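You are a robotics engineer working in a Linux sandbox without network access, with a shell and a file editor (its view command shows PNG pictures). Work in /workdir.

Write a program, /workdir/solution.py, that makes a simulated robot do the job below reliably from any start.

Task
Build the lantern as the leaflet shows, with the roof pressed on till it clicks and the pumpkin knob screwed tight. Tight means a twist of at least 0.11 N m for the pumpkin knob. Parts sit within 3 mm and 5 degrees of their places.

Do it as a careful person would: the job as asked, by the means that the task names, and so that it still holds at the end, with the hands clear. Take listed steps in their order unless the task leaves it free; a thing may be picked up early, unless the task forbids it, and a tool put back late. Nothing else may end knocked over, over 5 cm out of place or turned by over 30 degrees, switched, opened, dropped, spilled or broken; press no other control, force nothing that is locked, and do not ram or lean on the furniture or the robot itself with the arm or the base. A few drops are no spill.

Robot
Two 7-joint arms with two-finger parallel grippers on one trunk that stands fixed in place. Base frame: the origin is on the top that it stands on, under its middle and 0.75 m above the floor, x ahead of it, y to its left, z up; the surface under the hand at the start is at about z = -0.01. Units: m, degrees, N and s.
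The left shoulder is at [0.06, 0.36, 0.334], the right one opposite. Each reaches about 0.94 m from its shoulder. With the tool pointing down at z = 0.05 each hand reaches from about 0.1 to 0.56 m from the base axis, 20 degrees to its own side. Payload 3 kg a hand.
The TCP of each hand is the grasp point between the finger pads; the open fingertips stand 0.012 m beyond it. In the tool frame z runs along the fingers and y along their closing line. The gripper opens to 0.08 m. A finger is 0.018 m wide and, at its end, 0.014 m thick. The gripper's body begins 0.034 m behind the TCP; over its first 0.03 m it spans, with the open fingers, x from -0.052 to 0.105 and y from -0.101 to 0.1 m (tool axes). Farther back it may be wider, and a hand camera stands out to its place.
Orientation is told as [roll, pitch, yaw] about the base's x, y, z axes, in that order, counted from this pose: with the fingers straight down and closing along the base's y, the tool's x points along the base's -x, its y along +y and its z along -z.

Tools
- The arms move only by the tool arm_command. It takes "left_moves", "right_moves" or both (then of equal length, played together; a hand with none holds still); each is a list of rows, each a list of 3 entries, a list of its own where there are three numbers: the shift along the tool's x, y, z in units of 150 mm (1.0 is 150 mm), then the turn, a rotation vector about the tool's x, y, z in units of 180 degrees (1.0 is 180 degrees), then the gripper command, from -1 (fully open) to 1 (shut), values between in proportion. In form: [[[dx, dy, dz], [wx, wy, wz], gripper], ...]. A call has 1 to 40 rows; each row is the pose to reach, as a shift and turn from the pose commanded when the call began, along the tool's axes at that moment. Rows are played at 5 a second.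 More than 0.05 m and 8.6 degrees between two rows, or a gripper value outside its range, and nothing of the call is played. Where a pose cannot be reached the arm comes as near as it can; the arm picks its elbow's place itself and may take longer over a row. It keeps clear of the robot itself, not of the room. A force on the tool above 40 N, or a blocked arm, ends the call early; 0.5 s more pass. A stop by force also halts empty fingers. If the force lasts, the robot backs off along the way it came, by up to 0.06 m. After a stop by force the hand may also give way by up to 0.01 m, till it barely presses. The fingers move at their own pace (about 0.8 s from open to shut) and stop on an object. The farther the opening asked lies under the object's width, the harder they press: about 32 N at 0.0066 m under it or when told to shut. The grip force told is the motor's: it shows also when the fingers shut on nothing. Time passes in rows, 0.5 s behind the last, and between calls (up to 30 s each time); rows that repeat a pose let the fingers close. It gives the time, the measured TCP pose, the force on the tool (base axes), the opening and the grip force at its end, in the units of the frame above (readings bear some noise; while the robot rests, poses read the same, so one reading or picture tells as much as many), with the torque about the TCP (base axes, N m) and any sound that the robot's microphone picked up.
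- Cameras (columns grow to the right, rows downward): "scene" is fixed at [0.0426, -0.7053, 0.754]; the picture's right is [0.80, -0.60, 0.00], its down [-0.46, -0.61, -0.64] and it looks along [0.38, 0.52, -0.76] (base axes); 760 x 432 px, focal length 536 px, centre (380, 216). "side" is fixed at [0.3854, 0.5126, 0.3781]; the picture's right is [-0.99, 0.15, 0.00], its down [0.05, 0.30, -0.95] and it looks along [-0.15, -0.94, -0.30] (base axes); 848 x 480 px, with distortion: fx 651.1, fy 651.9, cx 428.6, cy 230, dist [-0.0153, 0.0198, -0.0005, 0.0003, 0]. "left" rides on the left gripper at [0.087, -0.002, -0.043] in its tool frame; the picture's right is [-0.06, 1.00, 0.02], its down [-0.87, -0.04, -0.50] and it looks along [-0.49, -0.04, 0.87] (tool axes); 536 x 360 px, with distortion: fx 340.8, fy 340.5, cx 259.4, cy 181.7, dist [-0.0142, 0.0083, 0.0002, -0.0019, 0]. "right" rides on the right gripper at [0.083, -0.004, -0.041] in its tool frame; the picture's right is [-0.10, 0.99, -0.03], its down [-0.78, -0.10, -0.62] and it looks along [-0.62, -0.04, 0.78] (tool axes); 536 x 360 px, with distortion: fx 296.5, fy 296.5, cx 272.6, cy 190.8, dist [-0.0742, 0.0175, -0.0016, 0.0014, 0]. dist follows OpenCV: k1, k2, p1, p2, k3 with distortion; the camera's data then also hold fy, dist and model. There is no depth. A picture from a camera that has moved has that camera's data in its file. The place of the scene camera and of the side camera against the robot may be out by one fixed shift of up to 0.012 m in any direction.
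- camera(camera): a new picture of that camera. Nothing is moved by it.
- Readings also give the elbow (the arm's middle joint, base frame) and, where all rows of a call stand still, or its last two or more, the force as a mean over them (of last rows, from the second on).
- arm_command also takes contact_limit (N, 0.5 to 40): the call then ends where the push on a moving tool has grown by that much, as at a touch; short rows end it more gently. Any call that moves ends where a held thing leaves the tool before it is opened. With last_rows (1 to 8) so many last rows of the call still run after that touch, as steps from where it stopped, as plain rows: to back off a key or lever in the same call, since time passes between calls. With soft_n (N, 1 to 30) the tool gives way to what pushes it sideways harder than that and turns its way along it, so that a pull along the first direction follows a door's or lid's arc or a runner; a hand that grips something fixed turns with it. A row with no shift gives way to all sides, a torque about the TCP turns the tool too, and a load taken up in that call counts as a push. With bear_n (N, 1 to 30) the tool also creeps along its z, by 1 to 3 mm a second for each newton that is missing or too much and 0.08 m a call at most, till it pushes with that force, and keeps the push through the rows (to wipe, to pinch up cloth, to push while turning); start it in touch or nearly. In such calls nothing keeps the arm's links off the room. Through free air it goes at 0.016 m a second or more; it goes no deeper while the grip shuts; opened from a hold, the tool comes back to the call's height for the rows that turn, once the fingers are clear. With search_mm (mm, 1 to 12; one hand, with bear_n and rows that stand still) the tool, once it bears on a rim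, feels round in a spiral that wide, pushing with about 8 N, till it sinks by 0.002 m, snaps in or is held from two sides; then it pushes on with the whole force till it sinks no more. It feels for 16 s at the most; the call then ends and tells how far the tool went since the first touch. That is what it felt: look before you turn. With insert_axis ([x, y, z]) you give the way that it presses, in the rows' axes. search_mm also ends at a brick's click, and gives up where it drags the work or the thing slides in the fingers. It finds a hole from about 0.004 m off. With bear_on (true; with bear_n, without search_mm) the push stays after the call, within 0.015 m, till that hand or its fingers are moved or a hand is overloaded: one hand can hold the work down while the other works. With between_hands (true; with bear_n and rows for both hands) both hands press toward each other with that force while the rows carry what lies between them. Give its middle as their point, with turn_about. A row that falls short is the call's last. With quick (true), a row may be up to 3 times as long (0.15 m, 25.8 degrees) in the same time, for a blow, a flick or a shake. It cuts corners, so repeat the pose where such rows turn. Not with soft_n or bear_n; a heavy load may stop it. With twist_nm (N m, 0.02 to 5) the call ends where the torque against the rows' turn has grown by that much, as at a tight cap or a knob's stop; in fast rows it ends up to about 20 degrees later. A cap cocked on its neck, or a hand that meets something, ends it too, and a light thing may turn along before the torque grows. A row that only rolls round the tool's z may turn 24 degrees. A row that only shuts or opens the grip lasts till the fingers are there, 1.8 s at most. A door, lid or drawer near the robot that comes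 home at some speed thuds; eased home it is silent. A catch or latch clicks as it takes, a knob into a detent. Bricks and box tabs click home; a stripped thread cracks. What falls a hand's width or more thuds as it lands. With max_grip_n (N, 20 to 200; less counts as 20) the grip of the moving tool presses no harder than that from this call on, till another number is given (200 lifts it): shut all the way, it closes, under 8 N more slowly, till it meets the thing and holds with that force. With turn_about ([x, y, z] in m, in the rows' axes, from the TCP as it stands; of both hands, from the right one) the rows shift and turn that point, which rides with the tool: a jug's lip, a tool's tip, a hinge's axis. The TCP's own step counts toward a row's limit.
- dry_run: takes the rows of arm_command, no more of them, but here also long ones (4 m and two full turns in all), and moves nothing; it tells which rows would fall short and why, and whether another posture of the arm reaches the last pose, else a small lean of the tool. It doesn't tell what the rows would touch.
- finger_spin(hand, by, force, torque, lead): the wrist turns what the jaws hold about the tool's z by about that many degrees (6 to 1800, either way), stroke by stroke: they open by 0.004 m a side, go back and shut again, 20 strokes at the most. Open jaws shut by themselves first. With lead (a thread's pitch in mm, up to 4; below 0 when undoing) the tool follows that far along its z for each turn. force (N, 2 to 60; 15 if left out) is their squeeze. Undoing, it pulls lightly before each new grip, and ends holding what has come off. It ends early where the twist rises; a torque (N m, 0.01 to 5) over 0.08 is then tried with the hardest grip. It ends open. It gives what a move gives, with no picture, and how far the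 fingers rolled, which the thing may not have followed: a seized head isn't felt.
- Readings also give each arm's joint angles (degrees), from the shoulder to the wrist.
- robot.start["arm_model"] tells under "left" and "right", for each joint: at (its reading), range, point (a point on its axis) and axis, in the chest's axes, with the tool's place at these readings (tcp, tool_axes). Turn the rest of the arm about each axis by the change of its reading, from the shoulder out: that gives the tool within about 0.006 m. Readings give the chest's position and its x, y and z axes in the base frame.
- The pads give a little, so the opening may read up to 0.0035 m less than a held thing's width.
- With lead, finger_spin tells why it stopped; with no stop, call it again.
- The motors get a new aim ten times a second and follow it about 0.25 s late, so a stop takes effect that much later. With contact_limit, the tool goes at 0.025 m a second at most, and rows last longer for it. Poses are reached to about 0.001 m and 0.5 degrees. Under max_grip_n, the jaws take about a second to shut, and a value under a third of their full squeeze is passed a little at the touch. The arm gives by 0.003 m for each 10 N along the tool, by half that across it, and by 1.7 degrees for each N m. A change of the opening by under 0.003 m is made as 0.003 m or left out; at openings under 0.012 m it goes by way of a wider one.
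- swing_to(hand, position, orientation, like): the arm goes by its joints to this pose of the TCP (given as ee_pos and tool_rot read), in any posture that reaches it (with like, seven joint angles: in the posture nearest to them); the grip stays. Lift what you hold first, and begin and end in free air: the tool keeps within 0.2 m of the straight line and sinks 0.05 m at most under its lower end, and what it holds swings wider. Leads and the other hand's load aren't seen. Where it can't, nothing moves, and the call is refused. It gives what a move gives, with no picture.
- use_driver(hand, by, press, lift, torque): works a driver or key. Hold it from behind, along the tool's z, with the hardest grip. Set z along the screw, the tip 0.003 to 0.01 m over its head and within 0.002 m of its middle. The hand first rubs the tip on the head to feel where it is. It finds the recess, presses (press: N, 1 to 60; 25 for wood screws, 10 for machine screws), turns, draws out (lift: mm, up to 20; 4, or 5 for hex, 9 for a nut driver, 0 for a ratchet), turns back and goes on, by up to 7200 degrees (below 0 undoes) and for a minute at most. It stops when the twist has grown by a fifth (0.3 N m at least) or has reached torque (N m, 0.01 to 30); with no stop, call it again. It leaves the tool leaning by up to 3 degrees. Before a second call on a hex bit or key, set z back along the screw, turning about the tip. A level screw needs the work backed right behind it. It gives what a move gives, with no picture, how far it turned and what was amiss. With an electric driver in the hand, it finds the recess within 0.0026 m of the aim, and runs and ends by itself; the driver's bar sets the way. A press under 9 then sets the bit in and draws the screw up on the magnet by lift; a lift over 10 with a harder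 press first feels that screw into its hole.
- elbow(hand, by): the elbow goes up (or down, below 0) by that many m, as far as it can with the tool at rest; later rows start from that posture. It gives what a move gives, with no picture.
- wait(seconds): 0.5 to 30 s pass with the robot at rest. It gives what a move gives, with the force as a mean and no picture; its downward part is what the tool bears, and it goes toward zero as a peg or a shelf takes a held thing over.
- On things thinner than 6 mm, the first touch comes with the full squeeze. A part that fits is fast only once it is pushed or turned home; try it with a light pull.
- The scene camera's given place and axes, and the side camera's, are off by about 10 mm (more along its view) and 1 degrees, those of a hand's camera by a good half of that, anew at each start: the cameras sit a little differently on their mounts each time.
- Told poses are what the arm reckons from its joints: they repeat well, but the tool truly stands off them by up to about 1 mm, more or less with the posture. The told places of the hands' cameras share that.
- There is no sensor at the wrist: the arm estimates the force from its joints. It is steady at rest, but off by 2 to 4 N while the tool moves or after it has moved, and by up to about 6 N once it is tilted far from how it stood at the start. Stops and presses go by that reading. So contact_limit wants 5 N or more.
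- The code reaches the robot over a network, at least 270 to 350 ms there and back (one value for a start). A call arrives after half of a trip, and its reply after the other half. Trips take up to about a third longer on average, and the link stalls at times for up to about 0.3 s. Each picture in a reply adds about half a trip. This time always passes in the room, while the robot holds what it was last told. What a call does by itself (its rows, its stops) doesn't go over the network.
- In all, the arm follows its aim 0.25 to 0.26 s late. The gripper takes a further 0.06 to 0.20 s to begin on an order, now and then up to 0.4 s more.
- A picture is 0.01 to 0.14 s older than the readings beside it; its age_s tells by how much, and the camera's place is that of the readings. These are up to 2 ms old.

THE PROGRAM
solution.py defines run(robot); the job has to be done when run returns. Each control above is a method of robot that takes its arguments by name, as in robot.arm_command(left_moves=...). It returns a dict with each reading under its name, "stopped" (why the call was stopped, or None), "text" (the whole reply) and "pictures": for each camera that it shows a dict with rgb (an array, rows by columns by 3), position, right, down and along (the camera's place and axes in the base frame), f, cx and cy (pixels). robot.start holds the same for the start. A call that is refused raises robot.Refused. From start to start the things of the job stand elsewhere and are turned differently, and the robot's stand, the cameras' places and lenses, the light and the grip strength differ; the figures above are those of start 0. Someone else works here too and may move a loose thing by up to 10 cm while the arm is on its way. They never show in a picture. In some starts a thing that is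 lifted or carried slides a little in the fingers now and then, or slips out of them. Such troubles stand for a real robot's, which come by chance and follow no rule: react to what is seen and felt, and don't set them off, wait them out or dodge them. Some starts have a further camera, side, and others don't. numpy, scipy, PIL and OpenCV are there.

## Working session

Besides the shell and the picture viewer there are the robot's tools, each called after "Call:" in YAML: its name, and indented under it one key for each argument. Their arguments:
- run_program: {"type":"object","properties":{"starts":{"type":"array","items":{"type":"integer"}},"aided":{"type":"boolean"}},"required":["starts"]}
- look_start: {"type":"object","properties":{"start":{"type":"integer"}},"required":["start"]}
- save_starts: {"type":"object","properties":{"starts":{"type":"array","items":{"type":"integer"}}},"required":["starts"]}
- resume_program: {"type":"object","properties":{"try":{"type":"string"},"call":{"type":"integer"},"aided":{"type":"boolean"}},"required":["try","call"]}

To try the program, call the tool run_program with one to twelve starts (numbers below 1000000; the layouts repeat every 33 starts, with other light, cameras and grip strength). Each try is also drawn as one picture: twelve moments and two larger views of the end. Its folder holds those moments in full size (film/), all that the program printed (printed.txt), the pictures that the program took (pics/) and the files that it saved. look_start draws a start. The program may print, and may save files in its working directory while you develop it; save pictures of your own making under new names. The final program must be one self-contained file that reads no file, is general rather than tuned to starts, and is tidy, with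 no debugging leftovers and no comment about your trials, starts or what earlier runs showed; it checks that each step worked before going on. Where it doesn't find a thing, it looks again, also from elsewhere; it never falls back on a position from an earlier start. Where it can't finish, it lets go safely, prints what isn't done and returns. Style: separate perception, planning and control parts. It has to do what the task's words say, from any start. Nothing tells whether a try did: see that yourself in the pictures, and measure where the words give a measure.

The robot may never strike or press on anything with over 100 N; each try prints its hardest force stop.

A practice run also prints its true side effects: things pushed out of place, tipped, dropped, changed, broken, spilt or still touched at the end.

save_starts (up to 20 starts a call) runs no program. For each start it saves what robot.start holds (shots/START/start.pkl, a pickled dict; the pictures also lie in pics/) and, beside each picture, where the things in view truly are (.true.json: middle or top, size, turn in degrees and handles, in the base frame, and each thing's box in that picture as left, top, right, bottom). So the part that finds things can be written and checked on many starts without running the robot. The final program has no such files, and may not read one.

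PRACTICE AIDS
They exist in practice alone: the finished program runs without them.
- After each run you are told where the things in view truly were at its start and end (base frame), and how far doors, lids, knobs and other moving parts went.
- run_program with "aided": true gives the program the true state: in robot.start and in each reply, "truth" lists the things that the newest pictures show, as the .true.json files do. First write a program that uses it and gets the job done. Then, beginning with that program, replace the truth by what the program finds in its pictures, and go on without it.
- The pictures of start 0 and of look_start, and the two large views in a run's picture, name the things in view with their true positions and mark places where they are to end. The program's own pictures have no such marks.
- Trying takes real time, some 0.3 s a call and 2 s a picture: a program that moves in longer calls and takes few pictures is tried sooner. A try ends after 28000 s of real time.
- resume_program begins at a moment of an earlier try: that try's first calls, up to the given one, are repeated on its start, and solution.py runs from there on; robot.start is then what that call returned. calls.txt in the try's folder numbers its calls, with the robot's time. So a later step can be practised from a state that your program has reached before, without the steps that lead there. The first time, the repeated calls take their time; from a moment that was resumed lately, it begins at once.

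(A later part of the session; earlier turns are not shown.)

Call:
run_program:
  starts: [325,339,340,341,346,350,373,379]
  aided: true

```text
start 325: the program ran to its end; ended at 1159 s after 709 calls; force stops 0; side effects: none; picture: runs/056_start325/film.png
truly, at the start (base frame, m): lantern frame middle [0.356, -0.251, 0.045], turned -173.0 degrees; battery candle middle [0.202, -0.297, 0.035], turned 94.0 degrees; orange pane middle [0.351, -0.092, 0.044], turned -82.0 degrees; green pane middle [0.256, -0.105, 0.044], turned -82.0 degrees; purple pane middle [0.392, -0.086, 0.044], turned -82.0 degrees; yellow pane middle [0.301, -0.099, 0.044], turned -82.0 degrees; lantern roof middle [0.351, -0.474, 0.03], turned 119.0 degrees; pumpkin knob middle [0.172, -0.418, 0.014], turned -67.0 degrees; skeleton arm middle [0.318, -0.63, 0.095], turned -84.0 degrees; skeleton arm middle [0.274, -0.635, 0.095], turned -84.0 degrees; limb holder middle [0.274, -0.639, 0.034], turned -84.0 degrees; skeleton leg middle [0.195, -0.624, 0.044], turned -84.0 degrees; skeleton leaflet middle [0.537, -0.748, 0.132], turned -101.0 degrees; skeleton leg middle [0.201, -0.671, 0.044], turned -84.0 degrees; lantern leaflet middle [0.606, -0.144, 0.132], turned -77.0 degrees; thumb knob middle [0.378, 0.028, 0.019], turned 85.0 degrees
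truly, at the end (base frame, m): lantern frame middle [0.356, -0.251, 0.045], turned 175.0 degrees; battery candle middle [0.356, -0.25, 0.049], turned 30.0 degrees; orange pane middle [0.308, -0.247, 0.052], turned -95.0 degrees; green pane middle [0.353, -0.299, 0.052], turned 175.0 degrees; purple pane middle [0.405, -0.254, 0.052], turned -95.0 degrees; yellow pane middle [0.36, -0.202, 0.052], turned 175.0 degrees; lantern roof middle [0.356, -0.251, 0.116], turned 175.0 degrees; pumpkin knob middle [0.356, -0.251, 0.152], turned 81.0 degrees; pane holder middle [0.325, -0.095, 0.008], turned -82.0 degrees; lantern leaflet middle [0.606, -0.144, 0.132], turned -77.0 degrees; skeleton arm middle [0.318, -0.63, 0.095], turned -84.0 degrees; skeleton arm middle [0.274, -0.635, 0.095], turned -84.0 degrees; thumb knob middle [0.378, 0.028, 0.019], turned 85.0 degrees; limb holder middle [0.274, -0.639, 0.034], turned -84.0 degrees; skeleton leg middle [0.195, -0.624, 0.044], turned -84.0 degrees; green spider leg middle [0.333, 0.109, 0.032], turned -84.0 degrees

start 339: the program ran to its end; ended at 1128 s after 699 calls; force stops 0; side effects: none; picture: runs/056_start339/film.png
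truly, at the start (base frame, m): lantern frame middle [0.409, -0.189, 0.041], turned 75.0 degrees; battery candle middle [0.335, -0.371, 0.03], turned 93.0 degrees; orange pane middle [0.324, 0.011, 0.039], turned 123.0 degrees; green pane middle [0.366, 0.038, 0.039], turned 123.0 degrees; purple pane middle [0.285, -0.014, 0.039], turned -57.0 degrees; yellow pane middle [0.401, 0.061, 0.039], turned -57.0 degrees; lantern roof middle [0.175, -0.213, 0.026], turned 173.0 degrees; pumpkin knob middle [0.386, -0.412, 0.009], turned 55.0 degrees; lantern leaflet middle [0.592, -0.125, 0.127], turned -84.0 degrees; thumb knob middle [0.415, 0.145, 0.014], turned 134.0 degrees; skeleton arm middle [0.285, -0.547, 0.09], turned -88.0 degrees; skeleton arm middle [0.241, -0.549, 0.09], turned -88.0 degrees; pane holder middle [0.345, 0.025, 0.004], turned -57.0 degrees; green spider leg middle [0.35, 0.19, 0.027], turned -88.0 degrees; sweet dish middle [0.446, 0.268, 0.009], turned 66.0 degrees; green spider leg middle [0.308, 0.189, 0.027], turned -88.0 degrees
truly, at the end (base frame, m): lantern frame middle [0.41, -0.189, 0.041], turned 67.0 degrees; battery candle middle [0.41, -0.189, 0.044], turned 175.0 degrees; orange pane middle [0.391, -0.233, 0.047], turned -23.0 degrees; green pane middle [0.454, -0.207, 0.047], turned 67.0 degrees; purple pane middle [0.428, -0.144, 0.047], turned -22.0 degrees; yellow pane middle [0.365, -0.17, 0.047], turned 67.0 degrees; lantern roof middle [0.41, -0.189, 0.111], turned 157.0 degrees; pumpkin knob middle [0.41, -0.189, 0.148], turned 33.0 degrees; lantern leaflet middle [0.592, -0.125, 0.127], turned -84.0 degrees; pane holder middle [0.345, 0.025, 0.004], turned -57.0 degrees; green spider leg middle [0.224, 0.185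, 0.027], turned -88.0 degrees; green spider leg middle [0.266, 0.187, 0.027], turned -88.0 degrees; thumb knob middle [0.415, 0.145, 0.014], turned 134.0 degrees; green spider leg middle [0.308, 0.189, 0.027], turned -88.0 degrees; skeleton arm middle [0.285, -0.547, 0.09], turned -88.0 degrees; green spider leg middle [0.35, 0.19, 0.027], turned -88.0 degrees

start 340: the program ran to its end; ended at 1472 s after 905 calls; force stops 0; side effects: none; picture: runs/056_start340/film.png
truly, at the start (base frame, m): lantern frame middle [0.357, -0.206, 0.042], turned -120.0 degrees; battery candle middle [0.125, -0.452, 0.032], turned -62.0 degrees; orange pane middle [0.341, -0.033, 0.041], turned 87.0 degrees; green pane middle [0.433, -0.038, 0.041], turned -93.0 degrees; purple pane middle [0.392, -0.036, 0.041], turned 87.0 degrees; yellow pane middle [0.295, -0.031, 0.041], turned -93.0 degrees; lantern roof middle [0.347, -0.378, 0.027], turned 101.0 degrees; pumpkin knob middle [0.184, -0.254, 0.011], turned -102.0 degrees; lantern leaflet middle [0.584, -0.275, 0.129], turned -88.0 degrees; pane holder middle [0.366, -0.034, 0.005], turned -93.0 degrees; thumb knob middle [0.377, 0.14, 0.016], turned 112.0 degrees; green spider leg middle [0.329, 0.166, 0.029], turned -87.0 degrees; skeleton arm middle [0.268, -0.571, 0.092], turned -87.0 degrees; green spider leg middle [0.287, 0.164, 0.029], turned -87.0 degrees; sweet dish middle [0.429, 0.213, 0.011], turned 93.0 degrees; green spider leg middle [0.246, 0.162, 0.029], turned -87.0 degrees
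truly, at the end (base frame, m): lantern frame middle [0.356, -0.207, 0.042], turned -129.0 degrees; battery candle middle [0.355, -0.207, 0.046], turned -31.0 degrees; orange pane middle [0.326, -0.245, 0.049], turned 141.0 degrees; green pane middle [0.393, -0.237, 0.049], turned -128.0 degrees; purple pane middle [0.385, -0.169, 0.049], turned 141.0 degrees; yellow pane middle [0.318, -0.177, 0.049], turned -128.0 degrees; lantern roof middle [0.356, -0.207, 0.113], turned 51.0 degrees; pumpkin knob middle [0.356, -0.207, 0.149], turned -38.0 degrees; lantern leaflet middle [0.584, -0.275, 0.129], turned -88.0 degrees; pane holder middle [0.366, -0.034, 0.005], turned -93.0 degrees; green spider leg middle [0.204, 0.16, 0.029], turned -87.0 degrees; green spider leg middle [0.246, 0.162, 0.029], turned -87.0 degrees; thumb knob middle [0.377, 0.14, 0.016], turned 112.0 degrees; skeleton arm middle [0.267, -0.572, 0.092], turned -87.0 degrees; green spider leg middle [0.287, 0.164, 0.029], turned -87.0 degrees; skeleton leg middle [0.145, -0.558, 0.041], turned -87.0 degrees

start 341: the program ran to its end; ended at 1135 s after 718 calls; force stops 0; side effects: none; picture: runs/056_start341/film.png
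truly, at the start (base frame, m): lantern frame middle [0.321, -0.126, 0.039], turned 6.0 degrees; battery candle middle [0.209, -0.137, 0.029], turned -135.0 degrees; orange pane middle [0.368, 0.053, 0.038], turned -79.0 degrees; green pane middle [0.409, 0.061, 0.038], turned -79.0 degrees; purple pane middle [0.273, 0.035, 0.038], turned -79.0 degrees; yellow pane middle [0.319, 0.043, 0.038], turned -79.0 degrees; lantern roof middle [0.356, -0.291, 0.024], turned 18.0 degrees; pumpkin knob middle [0.204, -0.346, 0.008], turned 164.0 degrees; lantern leaflet middle [0.569, -0.094, 0.126], turned -89.0 degrees; skeleton arm middle [0.28, -0.527, 0.089], turned -87.0 degrees; thumb knob middle [0.389, 0.167, 0.013], turned 116.0 degrees; skeleton arm middle [0.236, -0.53, 0.089], turned -87.0 degrees; green spider leg middle [0.331, 0.211, 0.026], turned -87.0 degrees; sweet dish middle [0.431, 0.259, 0.008], turned 93.0 degrees; pane holder middle [0.343, 0.048, 0.002], turned -79.0 degrees; skeleton leaflet middle [0.458, -0.648, 0.126], turned -89.0 degrees
truly, at the end (base frame, m): lantern frame middle [0.321, -0.126, 0.039], turned 0.0 degrees; battery candle middle [0.321, -0.126, 0.043], turned -151.0 degrees; orange pane middle [0.273, -0.126, 0.046], turned -90.0 degrees; green pane middle [0.321, -0.174, 0.046], turned -180.0 degrees; purple pane middle [0.369, -0.125, 0.046], turned -90.0 degrees; yellow pane middle [0.32, -0.078, 0.046], turned -180.0 degrees; lantern roof middle [0.321, -0.126, 0.109], turned 90.0 degrees; pumpkin knob middle [0.321, -0.126, 0.146], turned 149.0 degrees; pane holder middle [0.344, 0.048, 0.002], turned -79.0 degrees; lantern leaflet middle [0.569, -0.094, 0.126], turned -89.0 degrees; thumb knob middle [0.389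, 0.167, 0.013], turned 116.0 degrees; skull middle [0.061, -0.503, 0.016], turned -28.0 degrees; green spider leg middle [0.289, 0.208, 0.026], turned -87.0 degrees; green spider leg middle [0.331, 0.211, 0.026], turned -87.0 degrees; skeleton leg middle [0.158, -0.515, 0.038], turned -87.0 degrees; green spider leg middle [0.247, 0.206, 0.026], turned -87.0 degrees

start 346: the program ran to its end; ended at 2333 s after 1405 calls; force stops 0; side effects: none; picture: runs/056_start346/film.png
truly, at the start (base frame, m): lantern frame middle [0.248, -0.222, 0.038], turned -66.0 degrees; battery candle middle [0.07, -0.231, 0.028], turned -66.0 degrees; orange pane middle [0.151, 0.012, 0.037], turned 83.0 degrees; green pane middle [0.197, 0.007, 0.037], turned -97.0 degrees; purple pane middle [0.288, -0.005, 0.037], turned -97.0 degrees; yellow pane middle [0.247, 0.0, 0.037], turned 83.0 degrees; lantern roof middle [0.307, -0.422, 0.023], turned -9.0 degrees; pumpkin knob middle [0.139, -0.474, 0.007], turned 54.0 degrees; lantern leaflet middle [0.524, -0.283, 0.125], turned -96.0 degrees; thumb knob middle [0.463, 0.047, 0.012], turned 72.0 degrees; skeleton arm middle [0.192, -0.564, 0.088], turned -96.0 degrees; skeleton leaflet middle [0.319, -0.76, 0.125], turned -104.0 degrees; skeleton arm middle [0.148, -0.56, 0.088], turned -96.0 degrees; limb holder middle [0.147, -0.564, 0.027], turned -96.0 degrees; green spider leg middle [0.365, 0.155, 0.025], turned -96.0 degrees; skeleton leg middle [0.073, -0.532, 0.037], turned -96.0 degrees
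truly, at the end (base frame, m): lantern frame middle [0.248, -0.222, 0.038], turned -81.0 degrees; battery candle middle [0.248, -0.221, 0.042], turned -26.0 degrees; orange pane middle [0.2, -0.23, 0.045], turned -81.0 degrees; green pane middle [0.256, -0.269, 0.045], turned -171.0 degrees; purple pane middle [0.296, -0.214, 0.045], turned -81.0 degrees; yellow pane middle [0.24, -0.174, 0.045], turned 9.0 degrees; lantern roof middle [0.248, -0.222, 0.108], turned 99.0 degrees; pumpkin knob middle [0.248, -0.222, 0.145], turned 136.0 degrees; pane holder middle [0.262, -0.002, 0.001], turned -97.0 degrees; lantern leaflet middle [0.523, -0.282, 0.125], turned -95.0 degrees; skeleton arm middle [0.184, -0.568, 0.088], turned -95.0 degrees; skeleton arm middle [0.14, -0.565, 0.088], turned -95.0 degrees; skull middle [-0.054, -0.516, 0.015], turned -106.0 degrees; skeleton leg middle [0.065, -0.538, 0.037], turned -95.0 degrees; thumb knob middle [0.463, 0.047, 0.012], turned 72.0 degrees; limb holder middle [0.139, -0.569, 0.027], turned -95.0 degrees

start 350: the program ran to its end; ended at 1194 s after 722 calls; force stops 0; side effects: none; picture: runs/056_start350/film.png
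truly, at the start (base frame, m): lantern frame middle [0.357, -0.302, 0.038], turned -101.0 degrees; battery candle middle [0.322, -0.415, 0.027], turned 13.0 degrees; orange pane middle [0.215, -0.091, 0.037], turned 76.0 degrees; green pane middle [0.349, -0.124, 0.037], turned -104.0 degrees; purple pane middle [0.259, -0.102, 0.037], turned -104.0 degrees; yellow pane middle [0.308, -0.114, 0.037], turned 76.0 degrees; lantern roof middle [0.347, -0.517, 0.023], turned -86.0 degrees; pumpkin knob middle [0.133, -0.517, 0.006], turned -33.0 degrees; skeleton arm middle [0.322, -0.675, 0.088], turned -83.0 degrees; skeleton arm middle [0.278, -0.68, 0.088], turned -83.0 degrees; lantern leaflet middle [0.614, -0.33, 0.125], turned -89.0 degrees; thumb knob middle [0.372, -0.015, 0.011], turned 137.0 degrees; skeleton leaflet middle [0.539, -0.782, 0.125], turned -97.0 degrees; limb holder middle [0.278, -0.684, 0.027], turned -83.0 degrees; sweet dish middle [0.426, 0.119, 0.006], turned 97.0 degrees; skeleton leg middle [0.199, -0.669, 0.037], turned -83.0 degrees
truly, at the end (base frame, m): lantern frame middle [0.357, -0.302, 0.038], turned -108.0 degrees; battery candle middle [0.357, -0.303, 0.041], turned 9.0 degrees; orange pane middle [0.342, -0.348, 0.045], turned 162.0 degrees; green pane middle [0.403, -0.317, 0.045], turned -108.0 degrees; purple pane middle [0.371, -0.256, 0.045], turned 162.0 degrees; yellow pane middle [0.311, -0.287, 0.045], turned -108.0 degrees; lantern roof middle [0.357, -0.302, 0.108], turned 72.0 degrees; pumpkin knob middle [0.357, -0.302, 0.145], turned -96.0 degrees; pane holder middle [0.284, -0.108, 0.001], turned -104.0 degrees; green spider leg middle [0.205, 0.05, 0.024], turned -83.0 degrees; lantern leaflet middle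 [0.614, -0.33, 0.125], turned -89.0 degrees; green spider leg middle [0.246, 0.055, 0.024], turned -83.0 degrees; green spider leg middle [0.288, 0.06, 0.024], turned -83.0 degrees; thumb knob middle [0.372, -0.015, 0.011], turned 137.0 degrees; green leg holder middle [0.264, 0.086, 0.004], turned -83.0 degrees; green spider leg middle [0.33, 0.065, 0.024], turned -83.0 degrees

start 373: the program ran to its end; ended at 1403 s after 804 calls; force stops 0; side effects: none; picture: runs/056_start373/film.png
truly, at the start (base frame, m): lantern frame middle [0.357, -0.206, 0.039], turned -120.0 degrees; battery candle middle [0.125, -0.452, 0.029], turned -62.0 degrees; orange pane middle [0.341, -0.033, 0.038], turned 87.0 degrees; green pane middle [0.433, -0.038, 0.038], turned -93.0 degrees; purple pane middle [0.392, -0.036, 0.038], turned 87.0 degrees; yellow pane middle [0.295, -0.031, 0.038], turned -93.0 degrees; lantern roof middle [0.347, -0.378, 0.024], turned 101.0 degrees; pumpkin knob middle [0.184, -0.254, 0.008], turned -102.0 degrees; lantern leaflet middle [0.584, -0.275, 0.126], turned -88.0 degrees; skeleton arm middle [0.268, -0.571, 0.089], turned -87.0 degrees; thumb knob middle [0.377, 0.14, 0.013], turned 112.0 degrees; pane holder middle [0.366, -0.034, 0.002], turned -93.0 degrees; sweet dish middle [0.429, 0.213, 0.008], turned 93.0 degrees; skeleton arm middle [0.224, -0.573, 0.089], turned -87.0 degrees
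truly, at the end (base frame, m): lantern frame middle [0.358, -0.206, 0.039], turned -126.0 degrees; battery candle middle [0.358, -0.206, 0.043], turned 60.0 degrees; orange pane middle [0.33, -0.244, 0.046], turned 144.0 degrees; green pane middle [0.396, -0.234, 0.046], turned -126.0 degrees; purple pane middle [0.386, -0.167, 0.046], turned 144.0 degrees; yellow pane middle [0.319, -0.178, 0.046], turned -126.0 degrees; lantern roof middle [0.358, -0.206, 0.11], turned 54.0 degrees; pumpkin knob middle [0.358, -0.206, 0.146], turned -18.0 degrees; lantern leaflet middle [0.584, -0.275, 0.126], turned -88.0 degrees; pane holder middle [0.366, -0.034, 0.002], turned -93.0 degrees; green spider leg middle [0.204, 0.16, 0.026], turned -87.0 degrees; green spider leg middle [0.246, 0.162, 0.026], turned -87.0 degrees; thumb knob middle [0.377, 0.14, 0.013], turned 112.0 degrees; green spider leg middle [0.287, 0.164, 0.026], turned -87.0 degrees; skeleton arm middle [0.267, -0.573, 0.089], turned -87.0 degrees; green spider leg middle [0.329, 0.166, 0.026], turned -87.0 degrees

start 379: the program did not end by itself; ended at 2341 s after 628 calls; force stops 0; side effects: lantern roof is still touched; picture: runs/056_start379/film.png
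truly, at the start (base frame, m): lantern frame middle [0.248, -0.222, 0.046], turned -66.0 degrees; battery candle middle [0.07, -0.231, 0.035], turned -66.0 degrees; orange pane middle [0.151, 0.012, 0.044], turned 83.0 degrees; green pane middle [0.197, 0.007, 0.044], turned -97.0 degrees; purple pane middle [0.288, -0.005, 0.044], turned -97.0 degrees; yellow pane middle [0.247, 0.0, 0.044], turned 83.0 degrees; lantern roof middle [0.307, -0.422, 0.031], turned -9.0 degrees; pumpkin knob middle [0.139, -0.474, 0.014], turned 54.0 degrees; skeleton arm middle [0.192, -0.564, 0.095], turned -96.0 degrees; skeleton arm middle [0.148, -0.56, 0.095], turned -96.0 degrees; lantern leaflet middle [0.524, -0.28, 0.132], turned -96.0 degrees; thumb knob middle [0.463, 0.047, 0.019], turned 72.0 degrees; limb holder middle [0.147, -0.564, 0.035], turned -96.0 degrees; skeleton leaflet middle [0.319, -0.76, 0.132], turned -104.0 degrees; skeleton leg middle [0.073, -0.532, 0.044], turned -96.0 degrees; skeleton leg middle [0.068, -0.579, 0.044], turned -96.0 degrees
truly, at the end (base frame, m): lantern frame middle [0.248, -0.222, 0.046], turned -66.0 degrees; battery candle middle [0.247, -0.223, 0.049], turned -117.0 degrees; orange pane middle [0.203, -0.242, 0.052], turned 114.0 degrees; green pane middle [0.268, -0.266, 0.052], turned 24.0 degrees; purple pane middle [0.291, -0.202, 0.052], turned -66.0 degrees; yellow pane middle [0.228, -0.178, 0.052], turned -156.0 degrees; lantern roof middle [0.1, 0.146, 0.129], turned -88.0 degrees; pumpkin knob middle [0.139, -0.474, 0.014], turned 54.0 degrees; green spider leg middle [0.239, 0.169, 0.032], turned -96.0 degrees; green spider leg middle [0.281, 0.164, 0.032], turned -96.0 degrees; pane holder middle [0.222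, 0.003, 0.009], turned -97.0 degrees; green leg holder middle [0.305, 0.19, 0.012], turned -96.0 degrees; green spider leg middle [0.323, 0.16, 0.032], turned -96.0 degrees; green spider leg middle [0.365, 0.155, 0.032], turned -96.0 degrees; thumb knob middle [0.463, 0.047, 0.019], turned 72.0 degrees; sweet dish middle [0.467, 0.23, 0.014], turned 94.0 degrees
0.07 g 0.0801 0.0 
  #616 swing_to right 2127.3 [-0.011, -0.7639, 0.9045] [0.1, -40.2, -99.9] q [-103  -10    2   51    1  100    0] dq 3 F [-1.9, 0.9, -0.7] 0.07 g 0.0801 0.0 
Setback: the left arm finds no way
STEP roof at 616 cpu 1231
  #617 swing_to right 2138.3 [-0.011, -0.7639, 0.9045] [0.1, -40.2, -99.9] q [-103  -10    2   51    1  100    0] dq 3 F [-1.9, 0.9, -0.8] 0.06 g 0.0801 0.0 
  #618 swing_to right 2164.0 [-0.011, -0.7639, 0.9045] [0.1, -40.2, -99.9] q [-103  -10    2   51    1  100    0] dq 3 F [-2.0, 0.9, -0.9] 0.06 g 0.0801 0.0 
Setback: the left arm finds no way
STEP roof at 618 cpu 1264
  #619 swing_to right 2175.2 [-0.011, -0.7639, 0.9045] [0.1, -40.2, -99.9] q [-103  -10    2   51    1  100    0] dq 3 F [-2.0, 0.9, -1.0] 0.07 g 0.0801 0.1 
  #620 swing_to right 2200.7 [-0.011, -0.7639, 0.9045] [0.1, -40.2, -99.9] q [-103  -10    2   51    1  100    0] dq 3 F [-2.1, 1.0, -1.0] 0.06 g 0.0801 0.1 
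Setback: the left arm finds no way
STEP roof at 620 cpu 1297
  #621 swing_to right 2209.0 [-0.011, -0.7639, 0.9045] [0.1, -40.2, -99.9] q [-103  -10    2   51    1  100    0] dq 3 F [-2.1, 1.1, -1.0] 0.05 g 0.0801 0.0 
  #622 swing_to right 2235.4 [-0.011, -0.7639, 0.9045] [0.1, -40.2, -99.9] q [-103  -10    2   51    1  100    0] dq 3 F [-2.0, 1.1, -1.0] 0.05 g 0.0801 0.0 
Setback: the left arm finds no way
STEP roof at 622 cpu 1330
  #623 swing_to right 2245.2 [-0.011, -0.7639, 0.9045] [0.1, -40.2, -99.9] q [-103  -10    2   51    1  100    0] dq 3 F [-2.1, 1.0, -1.0] 0.07 g 0.0801 0.0 
  #624 swing_to right 2271.0 [-0.011, -0.7639, 0.9045] [0.1, -40.2, -99.9] q [-103  -10    2   51    1  100    0] dq 3 F [-2.1, 0.9, -0.9] 0.06 g 0.0801 0.2 
Setback: the left arm finds no way
STEP roof at 624 cpu 1363
  #625 swing_to right 2279.1 [-0.011, -0.7639, 0.9045] [0.1, -40.2, -99.9] q [-103  -10    2   51    1  100    0] dq 3 F [-2.1, 0.9, -0.9] 0.04 g 0.0801 0.1 
  #626 swing_to right 2305.4 [-0.011, -0.7639, 0.9045] [0.1, -40.2, -99.9] q [-103  -10    2   51    1  100    0] dq 3 F [-2.0, 1.0, -0.9] 0.05 g 0.0801 0.0 
Setback: the left arm finds no way
STEP roof at 626 cpu 1395
  #627 swing_to right 2315.4 [-0.011, -0.7639, 0.9045] [0.1, -40.2, -99.9] q [-103  -10    2   51    1  100    0] dq 3 F [-2.0, 1.1, -0.8] 0.05 g 0.0801 0.1 
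  #628 swing_to right 2341.1 [-0.011, -0.7639, 0.9045] [0.1, -40.2, -99.9] q [-103  -10    2   51    1  100    0] dq 3 F [-2.0, 1.0, -0.8] 0.05 g 0.0801 0.1 
Setback: the left arm finds no way
STEP roof at 628 cpu 1429
```

```bash
cd /workdir && ./mk && md5sum solution.py; ./sb 56; for d in runs/056_*; do grep -H "40 N" $d/printed.txt | cut -c1-300 | head -2; done
```

```text
1fb9755b5a1f754e34ce1aabe46916d9  solution.py
== 056_start325: 1 The lantern is built.|
== 056_start339: 1 The lantern is built.|
== 056_start340: 2 neither hand has room to get the candle to its seat|1 The lantern is built.|
== 056_start341: 1 The lantern is built.|
== 056_start346: 2 the green pane does not go into its seat|2 neither hand has room to get the knob to its seat|2 the right hand did not get hold of the knob|1 neither hand has room to get the knob to its seat|1 The lantern is built.|
== 056_start350: 1 The lantern is built.|
== 056_start373: 2 neither hand has room to get the candle to its seat|1 the right hand did not get hold of the candle|1 The lantern is built.|
== 056_start379: 3 neither hand has room to get the orange pane to its seat|3 the frame was not where it had been|45 the left arm finds no way|
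```

```bash
cd /workdir && md5sum solution.py old/final_055.py && ls src && wc -l src/* && ls runs/056_start379 && grep -n "finds no way" runs/056_start379/printed.txt | head -3 && wc -l runs/056_start379/printed.txt
```

```text
1fb9755b5a1f754e34ce1aabe46916d9  solution.py
1fb9755b5a1f754e34ce1aabe46916d9  old/final_055.py
00_head.py
10_shapes.py
12_parts.py
14_kinematics.py
15_robot.py
20_view.py
22_belief.py
24_search.py
25_fallen.py
26_relief.py
28_scene.py
30_space.py
31_grasps.py
32_planner.py
40_rig.py
42_mover.py
44_builder.py
   126 src/00_head.py
   114 src/10_shapes.py
    53 src/12_parts.py
    98 src/14_kinematics.py
   117 src/15_robot.py
   114 src/20_view.py
   135 src/22_belief.py
   131 src/24_search.py
   123 src/25_fallen.py
    84 src/26_relief.py
   191 src/28_scene.py
   155 src/30_space.py
   117 src/31_grasps.py
   329 src/32_planner.py
   103 src/40_rig.py
   166 src/42_mover.py
   466 src/44_builder.py
  2622 total
calls.txt
film
film.png
pics
printed.txt
solution.py
586:Setback: the left arm finds no way
590:Setback: the left arm finds no way
594:Setback: the left arm finds no way
763 runs/056_start379/printed.txt
```

```bash
cd /workdir && cat src/42_mover.py
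```

```text
class Mover:
    """Brings the arms from posture to posture, clear of the things and of each other."""

    def __init__(self, rig, scene, planner):
        self.rig, self.scene, self.planner = rig, scene, planner
        self.rng = np.random.default_rng(0)

    def note(self, hand):
        self.scene.stand(hand, self.rig.joints(hand), self.rig.tool(hand))

    def space(self, hand, wary=False):
        for side in filter(self.scene.held, HANDS):
            self.note(side)
        return self.planner.space(hand, self.rig.width(hand), self.rig.joints(other(hand)), wary=wary)

    def draw_back(self, hand):
        """Takes the hand up or back in a straight line, if that gives it more room."""
        rig, space, here = self.rig, self.space(hand), self.rig.aim[hand]
        slanted = turn(2, np.arange(8) * np.pi / 4) @ unit(np.array([1.0, 0, 1]))
        ways, lengths = np.vstack([UP, unit(UP - here[:3, 2]), -here[:3, 2], slanted]), np.arange(13) * 0.01
        tools = shifted(here, ways[:, None] * lengths[:, None]).reshape(-1, 4, 4)
        q, reached = space.arm.follow(np.tile(rig.joints(hand), (len(tools), 1)), tools)
        room = space.swing_room(q).reshape(len(ways), -1)
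        fine = (reached & (space.arm.margin(q) > DEG) & (q[:, 3] < -30 * DEG)).reshape(room.shape)
        fine = np.cumprod(fine & (room > min(room[0, 0] - 0.004, 0.01)), axis=1) > 0
        merit = np.minimum(room, 0.03) - 0.02 * lengths
        merit[-len(slanted):] -= 0.008
        best = np.where(fine, merit, -1).argmax()
        if best % len(lengths) and "left the" in (rig.go(hand, tools[best], hold=0) or ""):
            raise Setback(f"the {hand} hand has lost its load")

    def _route(self, hand, goal, avoided):
        """A way for the arm. Even where it works with less caution, it swings clear of doubtful places if it can."""
        space, task = self.space(hand), (self.rig.joints(hand), goal, self.rng, avoided)
        return self.scene.caution < 1 and space.route(*task, self.space(hand, True)) or space.route(*task)

    def _swing(self, hand, goal):
        rig, avoided = self.rig, []
        while abs(goal - rig.joints(hand)).max() > DEG:
            self.draw_back(hand)
            route = self._route(hand, goal, avoided) if len(avoided) < 3 else None
            if route is None:
                return False
            avoided.append(rig.swing(hand, route))
            if avoided[-1] is None:
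                break
        return True

    def park(self, hand, other_postures):
        """Rests the arm where it leaves room for these postures of the other."""
        parks = self.planner.resting_postures(hand, self.rig.joints(hand), other_postures)
        return any(self._swing(hand, q) for q in parks[self.space(hand).swing_room(parks) > 0.015][:3])

    def travel(self, hand, postures):
        """Swings to the first of the postures, with the other arm clear of them all."""
        rig, neighbour = self.rig, other(hand)
        for attempt in range(3):
            if attempt == 2:
                self.park(hand, np.vstack([rig.joints(neighbour), self.planner.parks[neighbour]]))
            if attempt:
                clear = self.park(neighbour, np.vstack([postures, rig.joints(hand)]))
            else:
                clear = self.planner.room_between(hand, postures, rig.joints(neighbour)[None])[0] > 0.06
            if clear and self._swing(hand, postures[0]):
                return
        self.planner.refused[hand] += list(rig.arms[hand].tool(postures[[0, -1]]))
        raise NoWay(f"the {hand} arm finds no way")

    def visit(self, hand, postures):
        """Swings to the first of the postures to which there is a way, while the other arm stays."""
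        return any(self._swing(hand, q) for q in postures)


class Watcher:
    """Points the hands' cameras at things and passes the pictures on to the scene."""

    def __init__(self, mover):
        self.mover, self.rig, self.scene, self.planner = mover, mover.rig, mover.scene, mover.planner
        self.sweeps = 0

    def views(self, *hands):
        rig, views = self.rig, []
        rig.rest()
        for hand in hands:
            picture, bracket = rig.picture(hand), rig.arms[hand].bracket
            stance = self.scene.stand(hand, rig.joints(hand), camera_pose(picture) @ inverse(bracket))
            views.append(View(picture, hand, stance, bracket, rig.balls(), self.scene.belief.places()))
        return views

    def look(self, hands, *names):
        """Measures the parts afresh. Returns those that are not where they should be."""
        views = self.views(*hands)
        self.scene.age()
        return self.scene.update(views, names)

    def sweep(self):
        """Pictures of the whole table from above."""
        views, phase = [], self.sweeps
        self.sweeps += 1
        for hand, order in (("right", 1), ("left", -1)):
            if not self.scene.held(hand):
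                tools = survey_poses(self.rig.arms[hand], phase)[::order, None]
                costs, postures = self.planner.space(hand, 0.08).reach(tools)
                for track in postures[np.isfinite(costs)]:
                    with suppress(NoWay):
                        self.mover.travel(hand, track)
                        views += self.views(hand)
        return views

    def survey(self):
        """Finds all that is missing and maps what else stands on the table."""
        scene, views = self.scene, self.sweep()
        needed = [name for name in scene.belief.children("table") if name != "holder" or scene.belief.children(name)]
        for name in scene.update(views, needed):
            scene.miss(name)
        for name in list(scene.missing):
            scene.search(views, name)
        if scene.missing:
            scene.fallen |= set(scene.missing) & set(SEATS) & set(scene.homes)
            raise Setback("not found: " + ", ".join(scene.missing))
        scene.update(views, [])
        bodies = np.vstack([TRUNK] + [balls for arm in self.rig.arms.values()
                                     for balls in (arm.foot, np.insert(arm.plate - 0.01 * UP, 3, 0, axis=1))])
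        if not any(map(scene.held, HANDS)):
            scene.clutter, scene.mapped = map_clutter(scene.belief, views, bodies, self.mover.rng), True
        scene.age()

    def aim(self, hand, targets, distance, wish, other_postures=()):
        """Brings the hand's camera to where it sees the targets; the other arm stays. Tells whether it could."""
        others = np.array([*other_postures, self.rig.joints(other(hand))])
        postures = self.planner.viewpoints(hand, self.rig.joints(hand), others, targets, distance, wish)
        return self.mover.visit(hand, postures)

    def circle(self, name, distance):
        """Searches round a thing's last place, from above and from the sides. Tells whether it was found."""
        scene, rig, views, used = self.scene, self.rig, [], [-UP]
        last = apply(scene.belief.place(name), SHAPES[name].middle)
        targets = last + turn(2, np.arange(4) * np.pi / 2) @ (1, 0, 0.4) * 0.14 * distance
        hands = sorted((hand for hand in HANDS if not scene.held(hand)),
                       key=lambda hand: np.linalg.norm(rig.tool(hand)[:3, 3] - last))

        def wish(outward):
            return 6 * (1 - outward[:, 2]) + 6 * ramp((outward @ np.transpose(used)).max(1), 0.8, 1)

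        for hand in (hands[0], hands[0], hands[-1], hands[-1]):
            self.mover.park(other(hand), rig.joints(hand)[None])
            if self.aim(hand, targets, distance, wish):
                views += self.views(hand)
                used.append(unit(scene.belief.camera(views[-1])[:3, 3] - last))
                if len(views) > 1 and scene.search(views, name):
                    return True
        return False

    def relocate(self, name):
        """Finds a thing again that has moved. One that may have fallen over gets a closer look too."""
        scene = self.scene
        for thorough in (False, True):
            if thorough or not self.circle(name, 0.36):
                scene.miss(name)
                self.survey()
            if name not in scene.fallen or self.circle(name, 0.16 + SHAPES[name].radius):
                break
        if name not in PANES and lean_of(scene.belief.place(name)) < 3 * DEG:
            scene.fallen.discard(name)
```

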